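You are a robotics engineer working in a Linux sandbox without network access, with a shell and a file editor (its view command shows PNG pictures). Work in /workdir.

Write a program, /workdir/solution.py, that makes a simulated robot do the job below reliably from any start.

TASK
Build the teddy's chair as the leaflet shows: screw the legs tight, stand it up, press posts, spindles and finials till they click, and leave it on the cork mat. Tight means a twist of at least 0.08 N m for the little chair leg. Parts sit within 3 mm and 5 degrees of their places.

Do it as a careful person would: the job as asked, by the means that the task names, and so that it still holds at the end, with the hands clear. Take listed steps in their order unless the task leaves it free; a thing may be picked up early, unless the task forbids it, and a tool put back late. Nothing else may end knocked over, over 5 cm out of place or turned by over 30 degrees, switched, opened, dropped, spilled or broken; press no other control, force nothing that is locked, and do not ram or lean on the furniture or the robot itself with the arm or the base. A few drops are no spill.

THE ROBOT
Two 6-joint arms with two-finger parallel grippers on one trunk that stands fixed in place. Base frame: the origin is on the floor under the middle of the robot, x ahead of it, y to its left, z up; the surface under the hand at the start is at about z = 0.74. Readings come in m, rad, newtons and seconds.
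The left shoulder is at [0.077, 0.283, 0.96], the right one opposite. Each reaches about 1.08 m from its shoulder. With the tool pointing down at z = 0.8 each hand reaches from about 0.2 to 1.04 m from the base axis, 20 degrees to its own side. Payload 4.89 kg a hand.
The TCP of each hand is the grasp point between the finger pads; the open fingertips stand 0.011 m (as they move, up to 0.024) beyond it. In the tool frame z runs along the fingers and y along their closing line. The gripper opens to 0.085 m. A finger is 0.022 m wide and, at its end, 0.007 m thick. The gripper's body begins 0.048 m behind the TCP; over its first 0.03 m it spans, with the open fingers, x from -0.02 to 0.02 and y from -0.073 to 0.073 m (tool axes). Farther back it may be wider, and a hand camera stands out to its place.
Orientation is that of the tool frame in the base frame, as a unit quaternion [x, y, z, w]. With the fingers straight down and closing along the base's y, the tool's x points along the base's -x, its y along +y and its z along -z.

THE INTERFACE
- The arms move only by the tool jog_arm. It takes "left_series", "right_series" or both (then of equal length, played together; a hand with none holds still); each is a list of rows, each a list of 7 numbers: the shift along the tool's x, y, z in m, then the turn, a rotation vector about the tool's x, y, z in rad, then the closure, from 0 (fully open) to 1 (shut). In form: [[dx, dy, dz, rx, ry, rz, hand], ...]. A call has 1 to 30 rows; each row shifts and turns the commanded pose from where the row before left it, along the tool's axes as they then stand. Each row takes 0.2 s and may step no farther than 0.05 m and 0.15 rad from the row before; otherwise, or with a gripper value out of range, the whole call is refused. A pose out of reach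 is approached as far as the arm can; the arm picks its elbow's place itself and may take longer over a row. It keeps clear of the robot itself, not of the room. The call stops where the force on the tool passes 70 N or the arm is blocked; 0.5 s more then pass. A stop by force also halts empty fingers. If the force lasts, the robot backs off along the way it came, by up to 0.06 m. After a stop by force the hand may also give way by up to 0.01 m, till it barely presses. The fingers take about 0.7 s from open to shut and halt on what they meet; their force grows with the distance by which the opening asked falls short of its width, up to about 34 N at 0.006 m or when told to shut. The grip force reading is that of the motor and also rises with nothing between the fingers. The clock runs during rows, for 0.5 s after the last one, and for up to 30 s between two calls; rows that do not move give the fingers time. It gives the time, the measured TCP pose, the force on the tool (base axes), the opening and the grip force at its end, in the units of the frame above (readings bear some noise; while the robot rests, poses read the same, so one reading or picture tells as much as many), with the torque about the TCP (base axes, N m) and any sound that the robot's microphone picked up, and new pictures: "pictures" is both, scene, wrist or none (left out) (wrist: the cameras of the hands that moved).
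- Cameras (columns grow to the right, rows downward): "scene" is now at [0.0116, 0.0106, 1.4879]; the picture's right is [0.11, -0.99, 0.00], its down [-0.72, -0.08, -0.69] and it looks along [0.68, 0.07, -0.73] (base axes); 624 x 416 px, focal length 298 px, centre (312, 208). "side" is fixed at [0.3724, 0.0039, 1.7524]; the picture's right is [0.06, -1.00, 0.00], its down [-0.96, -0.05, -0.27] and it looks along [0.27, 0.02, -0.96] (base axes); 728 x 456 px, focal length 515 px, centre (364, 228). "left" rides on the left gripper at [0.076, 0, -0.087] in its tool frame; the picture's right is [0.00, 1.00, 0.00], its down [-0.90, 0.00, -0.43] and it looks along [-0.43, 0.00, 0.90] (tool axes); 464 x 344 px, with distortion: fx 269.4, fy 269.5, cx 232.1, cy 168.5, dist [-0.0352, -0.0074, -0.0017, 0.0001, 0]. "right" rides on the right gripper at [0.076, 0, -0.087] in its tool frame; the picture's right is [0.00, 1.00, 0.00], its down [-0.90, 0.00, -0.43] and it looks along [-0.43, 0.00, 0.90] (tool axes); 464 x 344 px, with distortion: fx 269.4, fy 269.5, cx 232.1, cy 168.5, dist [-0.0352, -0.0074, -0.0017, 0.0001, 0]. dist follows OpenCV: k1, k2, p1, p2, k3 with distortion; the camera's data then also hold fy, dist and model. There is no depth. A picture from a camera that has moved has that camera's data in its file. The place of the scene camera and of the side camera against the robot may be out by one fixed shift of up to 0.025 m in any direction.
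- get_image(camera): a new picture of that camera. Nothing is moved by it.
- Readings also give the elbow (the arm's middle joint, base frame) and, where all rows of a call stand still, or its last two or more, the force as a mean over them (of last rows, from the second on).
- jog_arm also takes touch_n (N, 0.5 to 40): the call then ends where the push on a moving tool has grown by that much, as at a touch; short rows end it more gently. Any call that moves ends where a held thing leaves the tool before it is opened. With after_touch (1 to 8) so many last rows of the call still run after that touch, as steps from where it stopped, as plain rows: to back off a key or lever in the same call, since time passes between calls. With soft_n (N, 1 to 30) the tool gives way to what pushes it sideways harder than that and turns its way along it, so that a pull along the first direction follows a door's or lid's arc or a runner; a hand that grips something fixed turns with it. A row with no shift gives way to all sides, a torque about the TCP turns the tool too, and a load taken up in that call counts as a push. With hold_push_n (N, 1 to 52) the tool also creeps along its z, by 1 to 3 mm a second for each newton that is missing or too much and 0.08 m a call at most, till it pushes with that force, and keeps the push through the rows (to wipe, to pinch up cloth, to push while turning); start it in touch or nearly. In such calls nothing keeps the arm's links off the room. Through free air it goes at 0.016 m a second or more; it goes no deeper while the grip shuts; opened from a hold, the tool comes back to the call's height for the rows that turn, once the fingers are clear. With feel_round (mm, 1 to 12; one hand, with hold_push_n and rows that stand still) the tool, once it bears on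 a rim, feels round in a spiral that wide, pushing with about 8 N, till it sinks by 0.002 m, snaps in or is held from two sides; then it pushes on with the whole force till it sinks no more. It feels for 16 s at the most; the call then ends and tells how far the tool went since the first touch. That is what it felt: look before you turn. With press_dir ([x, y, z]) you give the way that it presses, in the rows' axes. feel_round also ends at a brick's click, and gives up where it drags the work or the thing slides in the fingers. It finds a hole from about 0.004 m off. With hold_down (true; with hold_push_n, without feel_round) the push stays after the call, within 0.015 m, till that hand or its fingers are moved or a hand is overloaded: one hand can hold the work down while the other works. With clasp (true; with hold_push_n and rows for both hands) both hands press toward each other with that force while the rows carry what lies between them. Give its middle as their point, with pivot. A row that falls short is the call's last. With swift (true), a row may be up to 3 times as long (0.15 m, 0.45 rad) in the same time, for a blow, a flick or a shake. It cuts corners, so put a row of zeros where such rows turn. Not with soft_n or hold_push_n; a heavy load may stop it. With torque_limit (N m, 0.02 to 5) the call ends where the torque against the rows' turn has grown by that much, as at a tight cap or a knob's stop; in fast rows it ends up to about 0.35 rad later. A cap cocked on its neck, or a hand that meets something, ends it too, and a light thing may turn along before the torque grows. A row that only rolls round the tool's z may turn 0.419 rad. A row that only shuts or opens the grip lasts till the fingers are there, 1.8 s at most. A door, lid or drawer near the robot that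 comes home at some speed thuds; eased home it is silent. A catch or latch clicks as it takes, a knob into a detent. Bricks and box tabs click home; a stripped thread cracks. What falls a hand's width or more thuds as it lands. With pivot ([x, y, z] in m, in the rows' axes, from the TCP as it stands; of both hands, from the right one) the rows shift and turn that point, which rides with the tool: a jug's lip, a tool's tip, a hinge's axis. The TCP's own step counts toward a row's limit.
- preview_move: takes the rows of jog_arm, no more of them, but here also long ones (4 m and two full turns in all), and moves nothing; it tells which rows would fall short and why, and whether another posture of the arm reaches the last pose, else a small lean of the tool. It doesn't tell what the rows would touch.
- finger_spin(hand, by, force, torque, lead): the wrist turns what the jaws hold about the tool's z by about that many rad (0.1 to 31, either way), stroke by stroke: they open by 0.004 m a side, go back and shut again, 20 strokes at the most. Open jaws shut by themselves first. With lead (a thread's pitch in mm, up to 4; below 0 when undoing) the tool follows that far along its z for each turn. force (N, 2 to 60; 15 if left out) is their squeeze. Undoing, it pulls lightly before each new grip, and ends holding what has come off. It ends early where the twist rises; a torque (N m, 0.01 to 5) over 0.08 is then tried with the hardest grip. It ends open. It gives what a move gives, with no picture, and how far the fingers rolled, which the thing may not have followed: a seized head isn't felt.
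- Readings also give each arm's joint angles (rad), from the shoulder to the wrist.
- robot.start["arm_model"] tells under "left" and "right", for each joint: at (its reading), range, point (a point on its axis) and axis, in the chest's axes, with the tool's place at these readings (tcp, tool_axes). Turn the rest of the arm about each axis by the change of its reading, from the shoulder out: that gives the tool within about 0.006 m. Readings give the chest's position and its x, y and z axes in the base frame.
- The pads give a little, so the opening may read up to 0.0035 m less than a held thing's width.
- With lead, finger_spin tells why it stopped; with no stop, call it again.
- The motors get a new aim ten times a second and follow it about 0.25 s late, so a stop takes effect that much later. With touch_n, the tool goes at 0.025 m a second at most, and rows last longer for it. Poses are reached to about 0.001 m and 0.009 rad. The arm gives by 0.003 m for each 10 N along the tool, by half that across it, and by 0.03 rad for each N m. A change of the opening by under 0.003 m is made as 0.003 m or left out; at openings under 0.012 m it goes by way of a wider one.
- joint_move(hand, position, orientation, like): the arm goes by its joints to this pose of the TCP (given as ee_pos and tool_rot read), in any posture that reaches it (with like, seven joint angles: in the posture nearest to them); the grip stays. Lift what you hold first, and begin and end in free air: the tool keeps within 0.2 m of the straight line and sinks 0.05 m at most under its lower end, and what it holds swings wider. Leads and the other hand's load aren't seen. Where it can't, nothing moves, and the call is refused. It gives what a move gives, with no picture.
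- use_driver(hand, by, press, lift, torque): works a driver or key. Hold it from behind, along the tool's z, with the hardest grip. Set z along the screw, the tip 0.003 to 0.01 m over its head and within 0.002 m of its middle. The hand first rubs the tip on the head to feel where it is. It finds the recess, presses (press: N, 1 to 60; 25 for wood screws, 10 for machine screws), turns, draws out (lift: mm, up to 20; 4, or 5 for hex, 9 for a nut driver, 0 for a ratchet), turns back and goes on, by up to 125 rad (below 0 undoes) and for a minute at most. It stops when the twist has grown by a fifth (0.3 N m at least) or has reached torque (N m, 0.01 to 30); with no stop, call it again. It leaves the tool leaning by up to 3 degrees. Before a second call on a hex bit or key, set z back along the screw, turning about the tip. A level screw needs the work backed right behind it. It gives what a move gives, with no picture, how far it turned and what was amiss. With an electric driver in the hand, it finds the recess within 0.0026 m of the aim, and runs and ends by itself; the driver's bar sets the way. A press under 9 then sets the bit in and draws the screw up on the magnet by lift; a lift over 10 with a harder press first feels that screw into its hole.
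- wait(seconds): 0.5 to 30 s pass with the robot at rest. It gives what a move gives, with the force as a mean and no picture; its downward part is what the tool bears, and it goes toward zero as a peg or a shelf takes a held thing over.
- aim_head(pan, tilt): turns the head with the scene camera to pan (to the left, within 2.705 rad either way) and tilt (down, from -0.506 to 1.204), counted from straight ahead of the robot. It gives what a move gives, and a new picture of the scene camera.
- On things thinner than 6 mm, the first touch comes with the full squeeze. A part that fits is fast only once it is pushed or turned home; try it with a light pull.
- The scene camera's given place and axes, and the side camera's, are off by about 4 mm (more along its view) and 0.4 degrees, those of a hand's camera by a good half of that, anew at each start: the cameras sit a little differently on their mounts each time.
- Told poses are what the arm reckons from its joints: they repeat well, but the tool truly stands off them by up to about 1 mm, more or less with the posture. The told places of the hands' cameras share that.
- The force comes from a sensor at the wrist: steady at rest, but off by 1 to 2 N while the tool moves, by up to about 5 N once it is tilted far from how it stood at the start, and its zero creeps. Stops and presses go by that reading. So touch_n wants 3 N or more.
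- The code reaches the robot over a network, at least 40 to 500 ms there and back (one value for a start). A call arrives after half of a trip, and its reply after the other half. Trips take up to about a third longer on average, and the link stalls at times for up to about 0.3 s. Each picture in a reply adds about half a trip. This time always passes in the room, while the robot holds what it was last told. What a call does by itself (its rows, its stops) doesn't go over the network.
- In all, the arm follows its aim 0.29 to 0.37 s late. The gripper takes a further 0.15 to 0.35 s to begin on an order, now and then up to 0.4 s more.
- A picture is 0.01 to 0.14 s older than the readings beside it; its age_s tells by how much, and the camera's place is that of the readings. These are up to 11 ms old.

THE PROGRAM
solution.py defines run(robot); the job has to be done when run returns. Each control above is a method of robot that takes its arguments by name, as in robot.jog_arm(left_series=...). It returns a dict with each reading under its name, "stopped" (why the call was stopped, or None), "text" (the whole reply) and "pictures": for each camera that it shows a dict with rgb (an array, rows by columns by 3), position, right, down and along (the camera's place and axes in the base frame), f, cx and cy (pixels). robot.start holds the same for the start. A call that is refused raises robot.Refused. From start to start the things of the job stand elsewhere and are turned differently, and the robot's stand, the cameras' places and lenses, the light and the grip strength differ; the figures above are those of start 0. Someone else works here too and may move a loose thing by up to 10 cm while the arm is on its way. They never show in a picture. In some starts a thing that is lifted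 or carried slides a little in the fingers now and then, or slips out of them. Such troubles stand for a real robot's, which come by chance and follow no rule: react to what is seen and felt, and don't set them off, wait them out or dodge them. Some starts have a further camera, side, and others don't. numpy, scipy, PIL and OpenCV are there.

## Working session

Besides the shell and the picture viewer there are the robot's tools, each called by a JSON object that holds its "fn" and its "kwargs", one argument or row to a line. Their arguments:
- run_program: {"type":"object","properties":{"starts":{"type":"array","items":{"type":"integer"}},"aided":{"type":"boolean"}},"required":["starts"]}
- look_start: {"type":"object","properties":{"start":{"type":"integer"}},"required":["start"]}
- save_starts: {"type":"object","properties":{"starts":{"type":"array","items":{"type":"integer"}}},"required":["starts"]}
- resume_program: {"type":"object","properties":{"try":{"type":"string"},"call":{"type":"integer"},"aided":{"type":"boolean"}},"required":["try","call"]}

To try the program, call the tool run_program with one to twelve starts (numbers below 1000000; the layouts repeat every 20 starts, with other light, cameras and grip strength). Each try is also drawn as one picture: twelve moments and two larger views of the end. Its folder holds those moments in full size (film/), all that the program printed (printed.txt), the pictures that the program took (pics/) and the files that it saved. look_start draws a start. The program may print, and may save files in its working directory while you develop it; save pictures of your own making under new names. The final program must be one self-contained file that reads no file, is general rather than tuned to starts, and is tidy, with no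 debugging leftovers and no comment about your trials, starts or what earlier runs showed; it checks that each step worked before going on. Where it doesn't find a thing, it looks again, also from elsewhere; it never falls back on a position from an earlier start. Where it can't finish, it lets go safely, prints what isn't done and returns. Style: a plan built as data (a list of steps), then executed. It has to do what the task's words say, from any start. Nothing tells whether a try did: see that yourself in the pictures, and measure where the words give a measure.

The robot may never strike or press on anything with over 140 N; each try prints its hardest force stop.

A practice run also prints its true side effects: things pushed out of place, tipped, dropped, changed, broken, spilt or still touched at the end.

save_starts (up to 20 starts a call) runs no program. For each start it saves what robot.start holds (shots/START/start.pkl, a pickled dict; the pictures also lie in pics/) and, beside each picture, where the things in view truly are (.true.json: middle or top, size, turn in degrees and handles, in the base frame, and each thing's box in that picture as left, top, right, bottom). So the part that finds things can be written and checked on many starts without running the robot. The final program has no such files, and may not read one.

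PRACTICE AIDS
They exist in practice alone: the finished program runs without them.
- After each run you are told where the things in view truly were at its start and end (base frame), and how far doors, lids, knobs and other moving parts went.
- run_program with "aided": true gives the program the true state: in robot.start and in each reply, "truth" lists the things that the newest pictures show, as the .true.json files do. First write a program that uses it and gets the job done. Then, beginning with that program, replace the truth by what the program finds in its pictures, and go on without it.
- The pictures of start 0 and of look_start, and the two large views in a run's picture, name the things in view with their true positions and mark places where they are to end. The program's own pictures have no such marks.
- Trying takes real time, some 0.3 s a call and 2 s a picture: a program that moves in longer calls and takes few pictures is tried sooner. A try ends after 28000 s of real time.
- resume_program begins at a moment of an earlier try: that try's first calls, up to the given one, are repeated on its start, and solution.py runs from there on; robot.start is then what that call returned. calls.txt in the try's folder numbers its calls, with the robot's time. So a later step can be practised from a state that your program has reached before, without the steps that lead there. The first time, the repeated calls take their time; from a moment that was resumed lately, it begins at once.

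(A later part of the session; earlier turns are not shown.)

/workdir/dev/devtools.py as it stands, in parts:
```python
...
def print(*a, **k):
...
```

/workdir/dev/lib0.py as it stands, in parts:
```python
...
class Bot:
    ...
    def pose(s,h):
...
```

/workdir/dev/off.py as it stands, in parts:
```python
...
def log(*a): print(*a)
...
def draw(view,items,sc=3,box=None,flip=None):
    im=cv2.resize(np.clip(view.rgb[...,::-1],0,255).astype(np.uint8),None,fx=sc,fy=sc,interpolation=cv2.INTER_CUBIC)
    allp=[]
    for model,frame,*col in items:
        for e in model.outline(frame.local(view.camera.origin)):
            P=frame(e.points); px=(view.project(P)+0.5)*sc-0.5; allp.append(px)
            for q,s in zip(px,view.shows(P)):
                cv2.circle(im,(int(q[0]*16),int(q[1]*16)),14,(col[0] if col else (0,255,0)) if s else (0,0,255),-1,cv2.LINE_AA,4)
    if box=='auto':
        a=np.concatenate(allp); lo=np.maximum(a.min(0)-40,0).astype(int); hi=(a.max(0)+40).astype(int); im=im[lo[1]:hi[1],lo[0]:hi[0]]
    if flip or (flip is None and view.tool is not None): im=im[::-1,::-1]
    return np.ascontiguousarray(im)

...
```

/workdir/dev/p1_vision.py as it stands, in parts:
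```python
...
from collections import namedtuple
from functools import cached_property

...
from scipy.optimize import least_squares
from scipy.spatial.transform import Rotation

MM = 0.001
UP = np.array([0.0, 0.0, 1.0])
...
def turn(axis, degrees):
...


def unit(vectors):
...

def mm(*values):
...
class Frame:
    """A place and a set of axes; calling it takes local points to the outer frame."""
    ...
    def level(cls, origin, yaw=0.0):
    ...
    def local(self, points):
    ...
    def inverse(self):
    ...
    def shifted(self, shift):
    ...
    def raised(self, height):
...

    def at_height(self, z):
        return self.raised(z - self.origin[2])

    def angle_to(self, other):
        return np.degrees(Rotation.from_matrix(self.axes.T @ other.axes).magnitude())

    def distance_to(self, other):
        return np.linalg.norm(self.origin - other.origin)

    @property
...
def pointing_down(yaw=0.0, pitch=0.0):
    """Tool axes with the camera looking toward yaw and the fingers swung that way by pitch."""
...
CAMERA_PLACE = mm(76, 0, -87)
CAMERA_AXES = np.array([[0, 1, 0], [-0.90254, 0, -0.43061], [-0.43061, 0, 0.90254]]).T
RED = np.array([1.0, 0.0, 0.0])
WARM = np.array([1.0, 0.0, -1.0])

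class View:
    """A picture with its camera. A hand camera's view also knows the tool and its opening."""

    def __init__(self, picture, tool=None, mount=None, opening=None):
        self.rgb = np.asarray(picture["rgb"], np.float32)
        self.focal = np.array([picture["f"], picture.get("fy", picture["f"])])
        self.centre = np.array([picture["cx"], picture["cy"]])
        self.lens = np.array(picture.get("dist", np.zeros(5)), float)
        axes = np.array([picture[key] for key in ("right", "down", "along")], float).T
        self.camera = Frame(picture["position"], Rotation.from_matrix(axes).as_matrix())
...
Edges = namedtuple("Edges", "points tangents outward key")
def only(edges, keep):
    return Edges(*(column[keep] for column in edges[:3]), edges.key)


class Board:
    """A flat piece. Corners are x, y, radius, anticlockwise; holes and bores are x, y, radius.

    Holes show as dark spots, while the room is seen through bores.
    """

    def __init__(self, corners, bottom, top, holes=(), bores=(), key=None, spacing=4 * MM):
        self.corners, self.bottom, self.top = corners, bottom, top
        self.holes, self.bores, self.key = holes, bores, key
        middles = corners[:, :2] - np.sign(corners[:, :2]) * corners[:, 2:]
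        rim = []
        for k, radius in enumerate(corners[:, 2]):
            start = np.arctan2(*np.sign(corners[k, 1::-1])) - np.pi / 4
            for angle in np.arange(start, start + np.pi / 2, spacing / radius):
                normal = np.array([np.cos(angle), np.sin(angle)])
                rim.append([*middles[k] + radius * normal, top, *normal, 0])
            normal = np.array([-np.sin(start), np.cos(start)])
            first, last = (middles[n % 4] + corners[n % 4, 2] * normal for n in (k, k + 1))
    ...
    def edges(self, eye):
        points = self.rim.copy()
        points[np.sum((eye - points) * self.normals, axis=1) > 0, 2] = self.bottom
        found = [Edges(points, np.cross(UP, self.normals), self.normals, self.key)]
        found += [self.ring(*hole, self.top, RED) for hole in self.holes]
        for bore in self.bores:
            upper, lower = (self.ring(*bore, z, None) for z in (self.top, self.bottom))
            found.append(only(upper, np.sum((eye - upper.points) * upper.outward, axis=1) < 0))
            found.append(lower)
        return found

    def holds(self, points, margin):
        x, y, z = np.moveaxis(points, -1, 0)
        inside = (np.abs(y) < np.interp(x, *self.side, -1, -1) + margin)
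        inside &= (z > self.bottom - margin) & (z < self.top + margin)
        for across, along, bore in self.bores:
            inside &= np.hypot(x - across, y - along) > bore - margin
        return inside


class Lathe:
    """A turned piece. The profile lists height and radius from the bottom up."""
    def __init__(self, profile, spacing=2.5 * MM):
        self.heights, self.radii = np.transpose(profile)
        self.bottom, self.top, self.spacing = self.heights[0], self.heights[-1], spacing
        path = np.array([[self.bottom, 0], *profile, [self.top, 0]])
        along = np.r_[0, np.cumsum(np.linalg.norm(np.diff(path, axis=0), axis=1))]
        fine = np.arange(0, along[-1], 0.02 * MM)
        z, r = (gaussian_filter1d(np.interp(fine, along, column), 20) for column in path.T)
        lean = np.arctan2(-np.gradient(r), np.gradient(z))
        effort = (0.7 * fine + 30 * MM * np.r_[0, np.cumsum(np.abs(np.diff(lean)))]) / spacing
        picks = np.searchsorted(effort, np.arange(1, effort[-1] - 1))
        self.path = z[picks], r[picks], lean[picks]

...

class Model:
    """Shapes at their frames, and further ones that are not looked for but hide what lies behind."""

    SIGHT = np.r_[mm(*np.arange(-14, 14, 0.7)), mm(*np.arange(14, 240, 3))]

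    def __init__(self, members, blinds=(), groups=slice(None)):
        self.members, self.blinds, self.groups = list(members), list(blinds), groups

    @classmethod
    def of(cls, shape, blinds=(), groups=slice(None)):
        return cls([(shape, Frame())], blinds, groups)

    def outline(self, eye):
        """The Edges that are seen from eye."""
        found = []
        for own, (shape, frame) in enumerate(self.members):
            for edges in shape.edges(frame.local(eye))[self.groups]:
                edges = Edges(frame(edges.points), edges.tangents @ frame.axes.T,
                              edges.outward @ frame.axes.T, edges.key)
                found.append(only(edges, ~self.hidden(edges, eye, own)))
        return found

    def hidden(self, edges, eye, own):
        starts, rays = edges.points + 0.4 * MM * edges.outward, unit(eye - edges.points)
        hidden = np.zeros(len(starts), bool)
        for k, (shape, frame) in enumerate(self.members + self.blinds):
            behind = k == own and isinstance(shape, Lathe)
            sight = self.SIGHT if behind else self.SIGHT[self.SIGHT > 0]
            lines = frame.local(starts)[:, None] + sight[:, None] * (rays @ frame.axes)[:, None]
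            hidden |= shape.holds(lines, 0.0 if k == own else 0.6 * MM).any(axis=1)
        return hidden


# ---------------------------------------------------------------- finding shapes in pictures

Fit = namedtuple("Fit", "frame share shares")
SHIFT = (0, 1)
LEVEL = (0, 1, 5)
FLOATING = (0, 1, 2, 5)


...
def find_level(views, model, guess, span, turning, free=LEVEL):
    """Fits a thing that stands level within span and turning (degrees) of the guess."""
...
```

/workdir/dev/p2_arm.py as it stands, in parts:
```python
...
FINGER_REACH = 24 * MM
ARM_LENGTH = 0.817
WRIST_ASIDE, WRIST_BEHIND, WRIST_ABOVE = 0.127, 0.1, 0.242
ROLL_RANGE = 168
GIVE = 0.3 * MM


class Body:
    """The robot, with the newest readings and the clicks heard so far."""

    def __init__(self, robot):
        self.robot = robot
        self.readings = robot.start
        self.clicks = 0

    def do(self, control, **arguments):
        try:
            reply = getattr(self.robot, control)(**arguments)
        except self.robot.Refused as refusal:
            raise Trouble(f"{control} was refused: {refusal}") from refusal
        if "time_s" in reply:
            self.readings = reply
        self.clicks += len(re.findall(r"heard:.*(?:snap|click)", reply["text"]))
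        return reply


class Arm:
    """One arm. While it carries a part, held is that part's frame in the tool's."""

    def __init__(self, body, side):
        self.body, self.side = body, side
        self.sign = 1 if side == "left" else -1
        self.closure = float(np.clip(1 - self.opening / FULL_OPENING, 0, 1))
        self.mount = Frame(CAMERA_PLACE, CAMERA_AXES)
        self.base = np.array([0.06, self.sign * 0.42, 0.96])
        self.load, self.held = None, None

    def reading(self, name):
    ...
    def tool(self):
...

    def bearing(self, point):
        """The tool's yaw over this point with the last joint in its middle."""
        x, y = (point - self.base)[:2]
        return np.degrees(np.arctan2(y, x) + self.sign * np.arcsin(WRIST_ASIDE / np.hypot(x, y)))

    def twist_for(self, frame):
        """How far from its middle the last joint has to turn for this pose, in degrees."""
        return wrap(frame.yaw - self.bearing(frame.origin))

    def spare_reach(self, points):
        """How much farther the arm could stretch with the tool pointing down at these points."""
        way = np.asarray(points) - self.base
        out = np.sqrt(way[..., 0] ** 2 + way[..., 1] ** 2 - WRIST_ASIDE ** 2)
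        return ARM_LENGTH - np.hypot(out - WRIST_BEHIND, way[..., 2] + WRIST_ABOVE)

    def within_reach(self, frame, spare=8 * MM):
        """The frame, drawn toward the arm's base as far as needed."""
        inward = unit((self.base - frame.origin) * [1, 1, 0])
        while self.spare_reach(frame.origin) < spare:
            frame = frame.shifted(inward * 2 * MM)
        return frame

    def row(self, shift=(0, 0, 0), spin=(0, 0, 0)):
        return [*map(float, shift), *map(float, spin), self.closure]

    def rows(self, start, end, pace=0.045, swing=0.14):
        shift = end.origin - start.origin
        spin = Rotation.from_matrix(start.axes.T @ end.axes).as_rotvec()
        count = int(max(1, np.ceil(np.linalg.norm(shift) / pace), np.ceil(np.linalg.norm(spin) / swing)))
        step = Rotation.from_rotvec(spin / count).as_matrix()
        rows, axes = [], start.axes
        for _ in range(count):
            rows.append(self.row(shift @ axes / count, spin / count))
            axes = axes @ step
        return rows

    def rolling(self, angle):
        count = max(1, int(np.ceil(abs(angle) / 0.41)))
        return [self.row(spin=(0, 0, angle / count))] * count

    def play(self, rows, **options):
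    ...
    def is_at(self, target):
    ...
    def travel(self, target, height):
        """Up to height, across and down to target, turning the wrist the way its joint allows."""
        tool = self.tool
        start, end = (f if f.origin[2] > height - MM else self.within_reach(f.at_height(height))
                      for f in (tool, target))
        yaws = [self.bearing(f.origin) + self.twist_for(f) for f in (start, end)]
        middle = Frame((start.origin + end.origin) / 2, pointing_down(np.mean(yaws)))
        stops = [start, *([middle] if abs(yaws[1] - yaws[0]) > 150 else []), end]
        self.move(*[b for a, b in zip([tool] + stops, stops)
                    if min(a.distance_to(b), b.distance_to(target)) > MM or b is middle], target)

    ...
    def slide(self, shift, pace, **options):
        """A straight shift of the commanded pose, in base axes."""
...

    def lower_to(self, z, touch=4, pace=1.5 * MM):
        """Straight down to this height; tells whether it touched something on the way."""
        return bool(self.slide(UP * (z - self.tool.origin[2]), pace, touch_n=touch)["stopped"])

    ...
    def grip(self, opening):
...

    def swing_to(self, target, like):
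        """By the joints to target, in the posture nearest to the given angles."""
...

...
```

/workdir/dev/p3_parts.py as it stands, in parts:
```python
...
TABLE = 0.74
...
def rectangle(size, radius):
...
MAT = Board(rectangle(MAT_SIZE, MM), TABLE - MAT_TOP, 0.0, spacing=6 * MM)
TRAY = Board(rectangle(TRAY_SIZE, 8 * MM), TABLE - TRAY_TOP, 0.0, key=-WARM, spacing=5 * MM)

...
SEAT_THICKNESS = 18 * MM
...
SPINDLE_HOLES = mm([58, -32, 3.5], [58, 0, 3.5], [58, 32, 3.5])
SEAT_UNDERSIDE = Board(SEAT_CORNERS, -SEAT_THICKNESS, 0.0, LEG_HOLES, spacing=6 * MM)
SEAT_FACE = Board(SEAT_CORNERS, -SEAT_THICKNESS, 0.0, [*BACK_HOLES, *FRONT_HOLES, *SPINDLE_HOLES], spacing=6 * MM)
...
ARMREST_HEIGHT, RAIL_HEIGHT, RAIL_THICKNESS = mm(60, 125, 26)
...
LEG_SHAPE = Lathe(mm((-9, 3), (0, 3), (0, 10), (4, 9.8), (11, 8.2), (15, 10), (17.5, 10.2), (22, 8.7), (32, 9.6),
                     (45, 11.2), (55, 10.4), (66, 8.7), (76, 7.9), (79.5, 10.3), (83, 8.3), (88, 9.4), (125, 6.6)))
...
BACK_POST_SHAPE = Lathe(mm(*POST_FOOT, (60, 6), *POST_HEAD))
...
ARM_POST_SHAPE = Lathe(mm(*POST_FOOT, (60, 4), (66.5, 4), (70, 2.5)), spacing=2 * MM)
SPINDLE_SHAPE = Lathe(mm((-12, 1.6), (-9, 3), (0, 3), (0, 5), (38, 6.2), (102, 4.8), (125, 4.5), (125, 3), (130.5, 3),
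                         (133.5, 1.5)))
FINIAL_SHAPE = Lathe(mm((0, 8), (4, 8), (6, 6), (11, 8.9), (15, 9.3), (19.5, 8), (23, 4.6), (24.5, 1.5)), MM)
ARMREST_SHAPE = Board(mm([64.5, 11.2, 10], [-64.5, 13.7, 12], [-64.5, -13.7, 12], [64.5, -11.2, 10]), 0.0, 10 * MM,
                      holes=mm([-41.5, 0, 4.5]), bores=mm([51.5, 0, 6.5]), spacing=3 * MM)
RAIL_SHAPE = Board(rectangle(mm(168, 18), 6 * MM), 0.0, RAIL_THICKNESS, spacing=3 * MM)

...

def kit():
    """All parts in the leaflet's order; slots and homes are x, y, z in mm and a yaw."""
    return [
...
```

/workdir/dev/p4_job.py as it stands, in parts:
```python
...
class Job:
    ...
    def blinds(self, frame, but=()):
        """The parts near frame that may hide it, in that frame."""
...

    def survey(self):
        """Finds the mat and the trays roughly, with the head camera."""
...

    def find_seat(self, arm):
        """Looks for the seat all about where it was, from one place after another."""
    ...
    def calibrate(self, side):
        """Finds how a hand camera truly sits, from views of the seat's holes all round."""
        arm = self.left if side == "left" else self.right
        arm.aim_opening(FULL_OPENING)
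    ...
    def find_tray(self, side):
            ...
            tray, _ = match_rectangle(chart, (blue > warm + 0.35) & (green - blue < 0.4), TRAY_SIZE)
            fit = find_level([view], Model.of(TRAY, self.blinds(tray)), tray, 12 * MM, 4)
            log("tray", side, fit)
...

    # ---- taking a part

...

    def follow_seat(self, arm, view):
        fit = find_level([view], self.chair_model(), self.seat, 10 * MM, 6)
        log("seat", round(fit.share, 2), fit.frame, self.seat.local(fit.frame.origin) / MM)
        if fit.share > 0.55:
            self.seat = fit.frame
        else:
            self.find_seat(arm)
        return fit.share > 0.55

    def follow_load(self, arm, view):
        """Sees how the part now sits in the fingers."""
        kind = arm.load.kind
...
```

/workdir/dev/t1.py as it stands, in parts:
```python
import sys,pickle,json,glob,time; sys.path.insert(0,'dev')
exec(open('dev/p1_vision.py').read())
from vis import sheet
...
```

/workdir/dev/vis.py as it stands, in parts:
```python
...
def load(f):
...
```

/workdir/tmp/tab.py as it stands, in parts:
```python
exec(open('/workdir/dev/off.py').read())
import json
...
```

View /workdir/tmp/a.png

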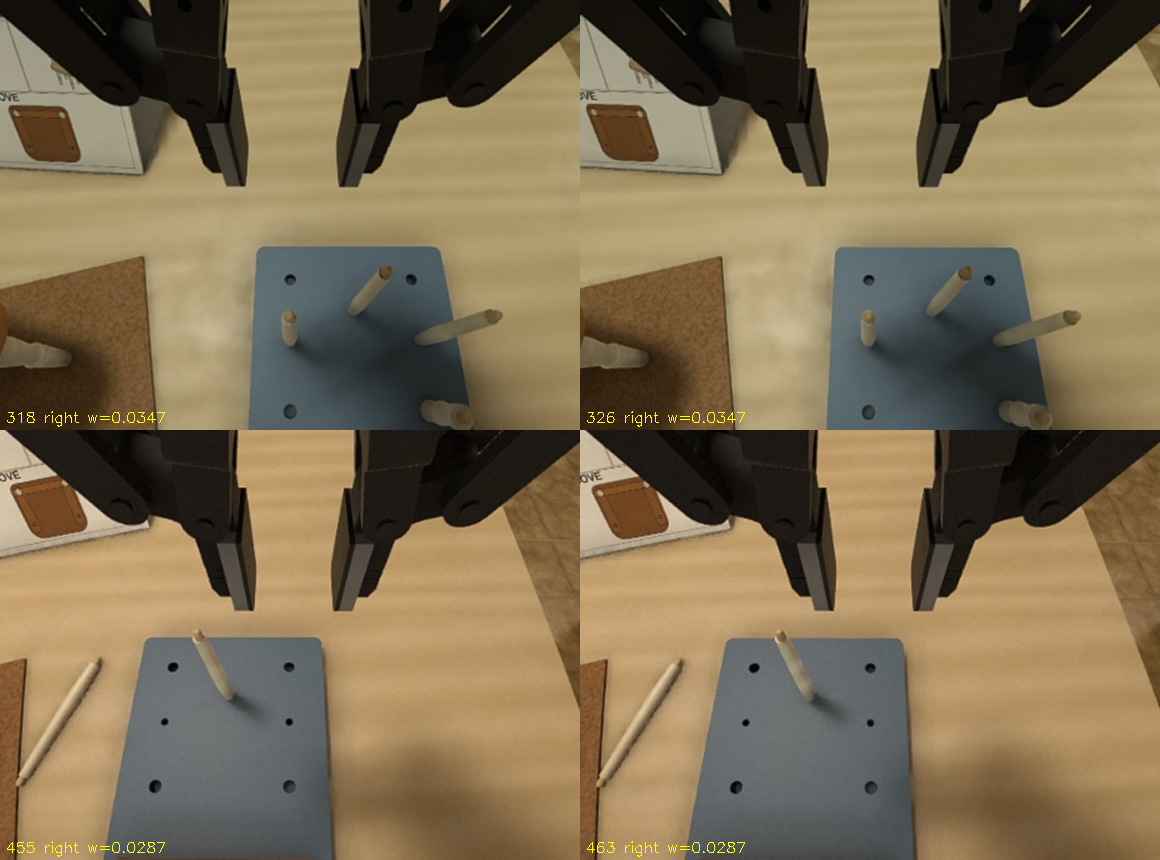

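```bash
cd /workdir; mkdir -p dev/old && cp dev/p[0-9]*.py dev/devtools.py dev/old/ && python3 - <<'E'
import re
def sub(f,a,b,n=1):
    s=open(f).read(); assert s.count(a)>=1,(f,a); open(f,'w').write(s.replace(a,b) if n==0 else s.replace(a,b,n))
f='dev/p1_vision.py'
sub(f,'''    def at_height(self, z):
        return self.raised(z - self.origin[2])
''','''    def at_height(self, z):
        return self.raised(z - self.origin[2])

    def turned(self, axis, degrees):
        return Frame(self.origin, self.axes @ turn(axis, degrees))

    def backed(self, distance):
        return self.shifted(-distance * self.axes[:, 2])
''')
sub(f,'''    return Edges(*(column[keep] for column in edges[:3]), edges.key)
''','''    return Edges(*(column[keep] for column in edges[:3]), edges.key)


def placed_edges(shape, frame, eye):
    return [Edges(frame(edges.points), edges.tangents @ frame.axes.T, edges.outward @ frame.axes.T, edges.key)
            for edges in shape.edges(frame.local(eye))]


def box_distance(excess):
    """The signed distance from a box, given how far points lie beyond its sides."""
    return np.linalg.norm(np.maximum(excess, 0), axis=-1) + np.minimum(excess.max(axis=-1), 0)
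''')
sub(f,'''    Holes show as dark spots, while the room is seen through bores.
    """

    def __init__(self, corners, bottom, top, holes=(), bores=(), key=None, spacing=4 * MM):
        self.corners, self.bottom, self.top = corners, bottom, top
        self.holes, self.bores, self.key = holes, bores, key
''','''    Holes show as dark spots, while the room is seen through bores. Pegs are shapes with frames.
    """

    def __init__(self, corners, bottom, top, holes=(), bores=(), pegs=(), key=None, spacing=4 * MM):
        self.bottom, self.top = bottom, top
        self.centre = UP * (bottom + top) / 2
        self.half = np.r_[corners[:, :2].max(axis=0), (top - bottom) / 2]
        self.holes, self.bores, self.pegs, self.key = holes, bores, pegs, key
''')
sub(f,'''            found.append(lower)
        return found
''','''            found.append(lower)
        for peg in self.pegs:
            found += placed_edges(*peg, eye)
        return found

    def distance(self, points):
        return box_distance(np.abs(points - self.centre) - self.half)
''')
sub(f,'''        self.bottom, self.top, self.spacing = self.heights[0], self.heights[-1], spacing
''','''        self.bottom, self.top, self.spacing = self.heights[0], self.heights[-1], spacing
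        self.centre = UP * (self.bottom + self.top) / 2
        self.half = np.array([self.radii.max(), self.radii.max(), (self.top - self.bottom) / 2])
''')
sub(f,'''    def holds(self, points, margin):
        radius = np.interp(''','''    def distance(self, points):
        x, y, z = np.moveaxis(points - self.centre, -1, 0)
        return box_distance(np.stack([np.hypot(x, y), np.abs(z)], axis=-1) - self.half[1:])

    def holds(self, points, margin):
        radius = np.interp(''')
sub(f,'''        found = []
        for own, (shape, frame) in enumerate(self.members):
            for edges in shape.edges(frame.local(eye))[self.groups]:
                edges = Edges(frame(edges.points), edges.tangents @ frame.axes.T,
                              edges.outward @ frame.axes.T, edges.key)
                found.append(only(edges, ~self.hidden(edges, eye, own)))
        return found
''','''        return [only(edges, ~self.hidden(edges, eye, own)) for own, member in enumerate(self.members)
                for edges in placed_edges(*member, eye)[self.groups]]
''')
sub(f,'''# ---------------------------------------------------------------- finding shapes in pictures
''','''def clearance(solids, points, radii=0.0):
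    """The least room between balls about the points and the solids, which are shapes with frames."""
    return min((np.min(shape.distance(frame.local(points)) - radii) for shape, frame in solids), default=1.0)


# ---------------------------------------------------------------- finding shapes in pictures
''')
f='dev/p2_arm.py'
sub(f,'''GIVE = 0.3 * MM

''','''GIVE = 0.3 * MM

# Twist is the last joint's turn from its middle in degrees, spare how much farther the arm could
# stretch, and joints are the middles of the wrist's housings.
Posture = namedtuple("Posture", "twist spare joints")


@lru_cache
def hand_balls(opening):
    """Middles and radii of balls that cover the hand at this opening, in the tool's frame."""
    balls = [mm(0, 0, -z, 42) for z in (95, 125, 155, 185)] + [mm(45, 0, -100, 22), mm(76, 0, -95, 28)]
    for back, thick, wide, radius in mm((0, 11, 7, 1), (10, 9, 8, 4), (20, 9, 13, 4), (32, 13, 29, 4),
                                        (42, 18, 47, 4), (55, 18, 53, 4), (70, 18, 58, 4), (88, 18, 61, 4)):
        wide = min(wide + opening / 2, 71 * MM)
        sides = [np.linspace(-half, half, int(half / (6 * MM)) + 2) for half in (thick, wide)]
        balls += [[x, y, FINGER_REACH - back, radius] for x, y in itertools.product(*sides)]
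    return np.array(balls)[:, :3], np.array(balls)[:, 3]


def gap_between(tool, opening, other_tool, other_opening):
    """The room between two hands."""
    (points, radii), (others, other_radii) = hand_balls(opening), hand_balls(other_opening)
    return np.min(cdist(tool(points), other_tool(others)) - radii[:, None] - other_radii)

''')
a=open(f).read()
i=a.index('    def bearing(self, point):'); j=a.index('    def row(self')
a=a[:i]+'''    def bearing(self, point):
        """The tool's yaw over this point with the last joint in its middle."""
        x, y, _ = np.moveaxis(point - self.base, -1, 0)
        return np.degrees(np.arctan2(y, x) + self.sign * np.arcsin(WRIST_ASIDE / np.hypot(x, y)))

    def posture(self, frame):
        """How the arm stands, elbow up, with the tool at this frame. The origin may be many points."""
        wrist = frame.backed(WRIST_ABOVE).origin
        heading = np.radians(self.bearing(wrist))
        side = np.stack([-np.sin(heading), np.cos(heading), 0 * heading], axis=-1)
        spoke = unit(np.cross(frame.axes[:, 2], side))
        knuckle = wrist - WRIST_BEHIND * spoke
        forearm = knuckle + self.sign * WRIST_ASIDE * side
        x, y, _ = np.moveaxis(-spoke @ frame.axes, -1, 0)
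        return Posture(np.degrees(np.arctan2(y, x)), ARM_LENGTH - np.linalg.norm(forearm - self.base, axis=-1),
                       [wrist, (wrist + knuckle) / 2, knuckle, (knuckle + forearm) / 2, forearm])

    def spare_reach(self, points):
        """How much farther the arm could stretch with the tool pointing down at these points."""
        return self.posture(Frame(points, pointing_down())).spare

    def reaches(self, frame, twist=ROLL_RANGE):
        posture = self.posture(frame)
        return abs(posture.twist) < twist and posture.spare > 8 * MM

    def within_reach(self, frame, spare=8 * MM):
        """The frame, drawn toward the arm's base as far as needed."""
        inward = unit((self.base - frame.origin) * [1, 1, 0])
        while self.posture(frame).spare < spare:
            frame = frame.shifted(inward * 2 * MM)
        return frame

    def room(self, solids, frame, opening, shifts=np.zeros((1, 3))):
        """The least room that the solids leave the hand and the wrist at this frame, so shifted."""
        points, radii = hand_balls(opening)
        joints = self.posture(frame).joints
        points, radii = np.r_[frame(points), joints], np.r_[radii, [60 * MM] * len(joints)]
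        return clearance(solids, points + shifts[:, None], radii)

'''+a[j:]
open(f,'w').write(a)
sub(f,'''        yaws = [self.bearing(f.origin) + self.twist_for(f) for f in (start, end)]
''','''        yaws = [self.bearing(f.origin) + self.posture(f).twist for f in (start, end)]
''')
sub(f,'abs(yaws[1] - yaws[0]) > 150','abs(yaws[1] - yaws[0]) > 130')
sub('dev/p1_vision.py','from functools import cached_property','from functools import cached_property, lru_cache')
sub('dev/p1_vision.py','from scipy.spatial.transform','from scipy.spatial.distance import cdist\nfrom scipy.spatial.transform')
E
grep -n "corners" dev/p1_vision.py | head -20; python3 - <<'E'
import json,glob
for t in json.load(open(glob.glob('/workdir/shots/0/pics/*scene*.true.json')[0]))['things'][:6]: print(str(t)[:260])
E
tail -3 runs/019_start14/log.txt | cut -c1-900; grep -h -m2 "TEXT" runs/019_start14/log.txt | cut -c1-200;  grep -h "left the" runs/019_start*/log.txt | cut -c1-260 | head -3
```

```text
253:    def __init__(self, corners, bottom, top, holes=(), bores=(), pegs=(), key=None, spacing=4 * MM):
256:        self.half = np.r_[corners[:, :2].max(axis=0), (top - bottom) / 2]
258:        middles = corners[:, :2] - np.sign(corners[:, :2]) * corners[:, 2:]
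260:        for k, radius in enumerate(corners[:, 2]):
261:            start = np.arctan2(*np.sign(corners[k, 1::-1])) - np.pi / 4
266:            first, last = (middles[n % 4] + corners[n % 4, 2] * normal for n in (k, k + 1))
{'name': 'cork mat', 'top': [0.718, 0.102, 0.744], 'size': [0.246, 0.206], 'yaw': -110.0}
{'name': 'little chair seat', 'centre': [0.718, 0.102, 0.753], 'size': [0.17, 0.16, 0.018], 'yaw': 70.0, 'tilt': 180, 'foot_top_z': [0.744, 0.762], 'box': [279, 185, 338, 230]}
{'name': 'armrest', 'centre': [0.729, 0.32, 0.773], 'size': [0.027, 0.13, 0.01], 'yaw': -90.0, 'tilt': 0, 'foot_top_z': [0.768, 0.778], 'box': [239, 182, 255, 210]}
{'name': 'armrest', 'centre': [0.64, 0.408, 0.773], 'size': [0.027, 0.13, 0.01], 'yaw': 0.0, 'tilt': 0, 'foot_top_z': [0.768, 0.778], 'box': [195, 207, 234, 217]}
{'name': 'top rail', 'centre': [0.58, -0.255, 0.777], 'size': [0.168, 0.018, 0.034], 'yaw': -90.0, 'tilt': 0, 'foot_top_z': [0.76, 0.794], 'box': [391, 237, 450, 251]}
{'name': 'little chair leg', 'centre': [0.769, 0.443, 0.818], 'size': [0.021, 0.021, 0.134], 'yaw': -90.0, 'tilt': 180, 'foot_top_z': [0.751, 0.885], 'box': [208, 160, 221, 190]}
#463 t=886.4 TROUBLE
    TRUE [('mat', [644, -25, 744], -75.0, None), ('seat', [646, -24, 878], 96.0, 0), ('armrest', [632, 41, 952], 96.0, 0), ('armrest', [647, -90, 952], 96.0, 0), ('rail', [580, -355, 777], -90.0, 0), ('leg', [599, 19, 811], -103.0, 0), ('leg', [693, -67, 811], -104.0, 0), ('leg', [683, 28, 811], -99.0, 0), ('leg', [609, -76, 811], -101.0, 0), ('post', [581, 36, 951], -84.0, 0), ('post', [595, -96, 951], -84.0, 0), ('post', [674, 45, 916], -174.0, 0), ('post', [688, -86, 916], 5.0, 0), ('spindle', [585, 2, 949], 6.0, 0), ('spindle', [730, -355, 821], -90.0, 0), ('spindle', [711, -182, 746], -115.0, 91)]
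Not done: press in part 12 (spindle); press in part 13 (spindle); put on part 14 (top rail); press in part 15 (finial); press in part 16 (finial); look the chair over
#258 t=530.9 TEXT heard: snap
#280 t=569.9 TEXT heard: snap
#321 t=752.4 TEXT stopped in row 14 (right hand): the held thing left the tool; the commanded pose is now the measured one
#430 t=840.1 TEXT stopped in row 12 (right hand): the held thing left the tool; the commanded pose is now the measured one
#179 t=355.0 TEXT stopped in row 5 (left hand): the held thing left the tool; the commanded pose is now the measured one
```

```bash
cd /workdir; python3 - <<'E'
def sub(f,a,b):
    s=open(f).read(); assert s.count(a)>=1,(f,a); open(f,'w').write(s.replace(a,b))
f='dev/p1_vision.py'
s=open(f).read(); i=s.index('class Model:'); j=s.index('def clearance(')
s=s[:i]+'''class Model:
    """Shapes at their frames, and blinds: solids in the base frame that hide what lies behind them."""

    SIGHT = np.r_[mm(*np.arange(-14, 14, 0.7)), mm(*np.arange(14, 240, 3))]

    def __init__(self, members, blinds=(), groups=slice(None)):
        self.members, self.blinds, self.groups = list(members), list(blinds), groups

    @classmethod
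    def of(cls, shape, blinds=(), groups=slice(None)):
        return cls([(shape, Frame())], blinds, groups)

    def outline(self, frame, eye):
        """The Edges, in the model's frame, that are seen from eye when it stands at this frame."""
        eye, solids = frame.local(eye), self.members + [(shape, frame.inverse() @ at) for shape, at in self.blinds]
        return [only(edges, ~self.hidden(edges, eye, solids, own)) for own, member in enumerate(self.members)
                for edges in placed_edges(*member, eye)[self.groups]]

    def hidden(self, edges, eye, solids, own):
        starts, rays = edges.points + 0.4 * MM * edges.outward, unit(eye - edges.points)
        hidden = np.zeros(len(starts), bool)
        for k, (shape, frame) in enumerate(solids):
            behind = k == own and isinstance(shape, Lathe)
            sight = self.SIGHT if behind else self.SIGHT[self.SIGHT > 0]
            near = meets(shape, frame.local(starts), rays @ frame.axes, 2 * MM)
            lines = frame.local(starts[near])[:, None] + sight[:, None] * (rays[near] @ frame.axes)[:, None]
            hidden[near] |= shape.holds(lines, 0.0 if k == own else 0.6 * MM).any(axis=1)
        return hidden


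def meets(shape, starts, rays, margin=0.0):
    """Whether rays from these starts pass through the box round the shape."""
    rays = np.where(np.abs(rays) < 1e-9, 1e-9, rays)
    middle, half = (shape.centre - starts) / rays, (shape.half + margin) / np.abs(rays)
    return np.maximum((middle - half).max(axis=-1), 0) < (middle + half).min(axis=-1)


def in_sight(solids, points, eye, margin=0.0):
    """Whether none of the solids stands between eye and the points."""
    rays = eye - points
    return ~np.any([meets(shape, frame.local(points), rays @ frame.axes, margin) for shape, frame in solids], axis=0)


'''+s[j:]
s=s.replace('model.outline(frame.local(view.camera.origin))','model.outline(frame, view.camera.origin)')
open(f,'w').write(s)
sub('dev/off.py','model.outline(frame.local(view.camera.origin))','model.outline(frame,view.camera.origin)')
sub(f,'''RED = np.array([1.0, 0.0, 0.0])''','''GAZE = turn("y", -19.5) @ UP
RED = np.array([1.0, 0.0, 0.0])''')
sub(f,'''class View:
''','''def outlook(point, yaw, pitch, distance):
    """The tool's frame from which its camera sees the point at this distance, clear of the fingers."""
    axes = pointing_down(yaw, pitch)
    return Frame(point - axes @ (CAMERA_PLACE + distance * GAZE), axes)


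class View:
''')
f='dev/p3_parts.py'
s=open(f).read(); i=s.index('RAIL_SHAPE = '); j=s.index('def kit():')
s=s[:i]+'''RAIL_PEGS = [(Lathe(mm((0, 3), (6.5, 3), (8, 2)), 1.5 * MM), Frame(mm(x, 0, 26))) for x in (-66, 66)]
RAIL_SHAPE = Board(rectangle(mm(168, 18), 6 * MM), 0.0, RAIL_THICKNESS, pegs=RAIL_PEGS, spacing=3 * MM)


class Kind:
    """A sort of part; the measures are given in mm.

    Hold is the TCP's height over its foot in the usual grip, which has the camera on its +x side.
    Width is what the jaws read there, and lead the height over its place at which it first meets
    the chair. Spots are places along its length to take it by when it lies.
    """

    def __init__(self, name, shape, hold, width, lead, spots):
        self.name, self.shape, self.spots = name, shape, mm(*spots)
        self.hold, self.width, self.lead = mm(hold, width, lead)
        self.grip = Frame(UP * self.hold, pointing_down(180))
        self.round = isinstance(shape, Lathe)
        self.lengthwise = np.eye(3)[np.argmax(shape.half)]
        self.stands = shape.bottom == 0

    def spun(self, axis, degrees):
        """The part turned about its middle, in its own frame."""
        axes = turn(axis, degrees)
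        return Frame(self.shape.centre - axes @ self.shape.centre, axes)

    @cached_property
    def likenesses(self):
        """Turns that leave the part the same."""
        if self.round:
            return [self.spun("z", yaw) for yaw in (0, 180, 90, -90)]
        return [Frame(), self.spun("z" if self.shape.pegs else "x", 180)]

    @cached_property
    def reversals(self):
        """Turns that leave the part nearly the same."""
        return [Frame(), self.spun("y", 180)]

    def line(self, count=12):
        """Points from end to end along its middle."""
        return self.shape.centre + np.linspace(-1, 1, count)[:, None] * self.lengthwise * self.shape.half

    def extent(self, frame):
        """How low and how high it reaches when it is at this frame."""
        reach = np.abs(frame.axes[2]) * self.shape.half
        reach = np.hypot(*reach[:2]) + reach[2] if self.round else reach.sum()
        return frame(self.shape.centre)[2] + np.array([-reach, reach])

    def nearest_side(self, direction):
        """The way out of its long side or its top that is nearest to this one, in its own frame."""
        if self.round and direction[2] < 0.9:
            return unit(direction * [1, 1, 0])
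        k = 1 + np.argmax(np.abs(direction[1:]))
        return np.eye(3)[k] * np.sign(direction[k])


LEG = Kind("leg", LEG_SHAPE, 85, 20.4, 9, (10, 25, 42, 65, 85, 110))
BACK_POST = Kind("back post", BACK_POST_SHAPE, 97, 11.6, 12, (2, 14, 24, 52, 75, 97, 118))
ARM_POST = Kind("short post", ARM_POST_SHAPE, 42, 16.5, 12, (0, 24, 55))
ARMREST = Kind("armrest", ARMREST_SHAPE, 22, 25.5, 80, (-50, -25, 0, 25, 50))
SPINDLE = Kind("spindle", SPINDLE_SHAPE, 92, 10.6, 12, (10, 25, 42, 70, 95, 115))
RAIL = Kind("top rail", RAIL_SHAPE, 28, 17.7, 15, (-46, -20, 0, 20, 46))
FINIAL = Kind("finial", FINIAL_SHAPE, 26, 18.2, 8, (-6, 15))


class Part:
    """A part with its slot in the frame of its tray and its home in the frame of the seat.

    Stray is where it was last known to be, if not in its slot.
    """

    def __init__(self, kind, tray, slot, home):
        self.kind, self.tray, self.hand = kind, tray, tray
        self.slot, self.home = (Frame.level(mm(*pose[:3]), pose[3]) for pose in (slot, home))
        self.stray = None
        self.lost = self.fitted = False


'''+s[j:]
s=s.replace('''TRAY = Board(''','''TABLE_TOP = Board(rectangle(mm(4000, 4000), MM), TABLE - 0.1, TABLE, spacing=1.0)
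LEAFLET = Board(rectangle(mm(200, 480), MM), 0.0, 0.2, spacing=1.0)
LEAFLET_FROM_MAT = mm(290, 20, 0)
TRAY = Board(''')
s=s.replace('''SEAT_UNDERSIDE = ''','''OTHER_FACE = Frame(-UP * SEAT_THICKNESS, turn("x", 180))
SEAT_UNDERSIDE = ''',1)
open(f,'w').write(s)

f='dev/p2_arm.py'
sub(f,'''    """One arm. While it carries a part, held is that part's frame in the tool's."""''','''    """One arm. While it carries a part or has the chair, held is that thing's frame in the tool's."""''')
sub(f,'''        self.load, self.held = None, None
''','''        self.load, self.held, self.has_chair = None, None, False
''')
sub(f,'''    def lower_to(self, z, touch=4, pace=1.5 * MM):
''','''    def creep_to(self, target, touch=5, pace=4 * MM):
        """Slowly to the target; tells whether it touched something on the way."""
        return bool(self.play(self.rows(self.tool, target, pace), touch_n=touch)["stopped"])

    def back_off(self, distance):
        self.slide(-distance * self.tool.axes[:, 2], 20 * MM)

    def lower_to(self, z, touch=4, pace=1.5 * MM):
''')
sub(f,'''    def swing_to(self''','''    def take_hold(self, part, frame):
        """Notes how the part, which stood at frame, sits now that the fingers have centred it."""
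        held = self.tool.inverse() @ frame
        crossing = part.kind.shape.centre + part.kind.lengthwise * (
            (held.local(UP * FINGER_REACH / 2) - part.kind.shape.centre) @ part.kind.lengthwise)
        self.load, self.held = part, held.shifted(-held(crossing) * [0, 1, 0])

    def holds_properly(self):
        usual = self.load.kind.grip.inverse()
        return self.held.angle_to(usual) < 10 and self.held.distance_to(usual) < 30 * MM

    def swing_to(self''')
E
cat > dev/p4_bench.py <<'E'


# ---------------------------------------------------------------- knowing the table

PARKING_HEIGHT = 1.08


class Bench:
    """What is known of the things on the table, and how the hands get about among them."""

    def __init__(self, robot):
        self.body = Body(robot)
        self.left, self.right = Arm(self.body, "left"), Arm(self.body, "right")
        self.arms = {"left": self.left, "right": self.right}
        self.parts = kit()
        self.trays, self.mat, self.seat = {}, None, None
        self.standing = False

    def other(self, arm):
        return self.right if arm is self.left else self.left

    def holder_of(self, part):
        return next((arm for arm in self.arms.values() if arm.load is part), None)

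    def frame_of(self, part):
        arm = self.holder_of(part)
        if arm:
            return arm.tool @ arm.held
        if part.fitted:
            return (self.seat @ OTHER_FACE if self.standing and part.kind is LEG else self.seat) @ part.home
        return part.stray or self.trays[part.tray] @ part.slot

    def parts_on_seat(self):
        return [part for part in self.parts if part.fitted and (part.kind is not LEG or not self.standing)]

    def solids(self, but=()):
        """The parts whose places are known, as shapes with frames."""
        return [(part.kind.shape, self.frame_of(part)) for part in self.parts if not part.lost and part not in but]

    def seat_solid(self):
        return SEAT_FACE if self.standing else SEAT_UNDERSIDE, self.seat

    def floors(self):
        return [(TABLE_TOP, Frame()), (MAT, self.mat), *((TRAY, tray) for tray in self.trays.values())]

    def chair_model(self):
        members = self.parts_on_seat()
        return Model([(self.seat_solid()[0], Frame())] + [(part.kind.shape, part.home) for part in members],
                     self.solids([part for part in self.parts if part.fitted]))

    def skyline(self):
        """The height of the highest thing that stands on the table."""
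        return max(self.seat.origin[2], *(part.kind.extent(self.frame_of(part))[1] for part in self.parts
                                          if not part.lost and not self.holder_of(part)))

    def clear_height(self, arm):
        """The height at which the hand, with what it carries, passes over everything."""
        below = [FINGER_REACH]
        if arm.load:
            below += [-arm.load.kind.extent(Frame(axes=axes) @ arm.held)[0] for axes in (arm.tool.axes, pointing_down())]
        return self.skyline() + max(below) + 20 * MM

    def go(self, arm, target):
        if not self.other(arm).has_chair:
            self.park(self.other(arm))
        arm.travel(target, self.clear_height(arm))

    def park(self, arm):
        place = Frame([0.5, arm.sign * 0.5, PARKING_HEIGHT], pointing_down())
        if not arm.is_at(place):
            arm.travel(place, max(PARKING_HEIGHT, self.clear_height(arm) if self.seat else 0))

E
python3 - <<'E'
s=open('/workdir/dev/p4_job.py').read()
i=s.index('    def survey(self):'); j=s.index('    # ---- taking a part')
t=s[i:j].rstrip()+'\n'
t=t.replace('arm = self.left if side == "left" else self.right','arm = self.arms[side]').replace('Model.of(TRAY, self.blinds(tray))','Model.of(TRAY, self.solids())')
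t+='''
    def follow_seat(self, arm, view):
        """Tells whether the view shows the seat about where it was; if not, looks for it."""
        fit = find_level([view], self.chair_model(), self.seat, 10 * MM, 6)
        log("seat", round(fit.share, 2), fit.frame, self.seat.local(fit.frame.origin) / MM)
        if fit.share > 0.55:
            self.seat = fit.frame
        else:
            self.find_seat(arm)
        return fit.share > 0.55
'''
open('/workdir/dev/p4_bench.py','a').write(t)
E
rm dev/p4_job.py
```

```text
(no output)
```

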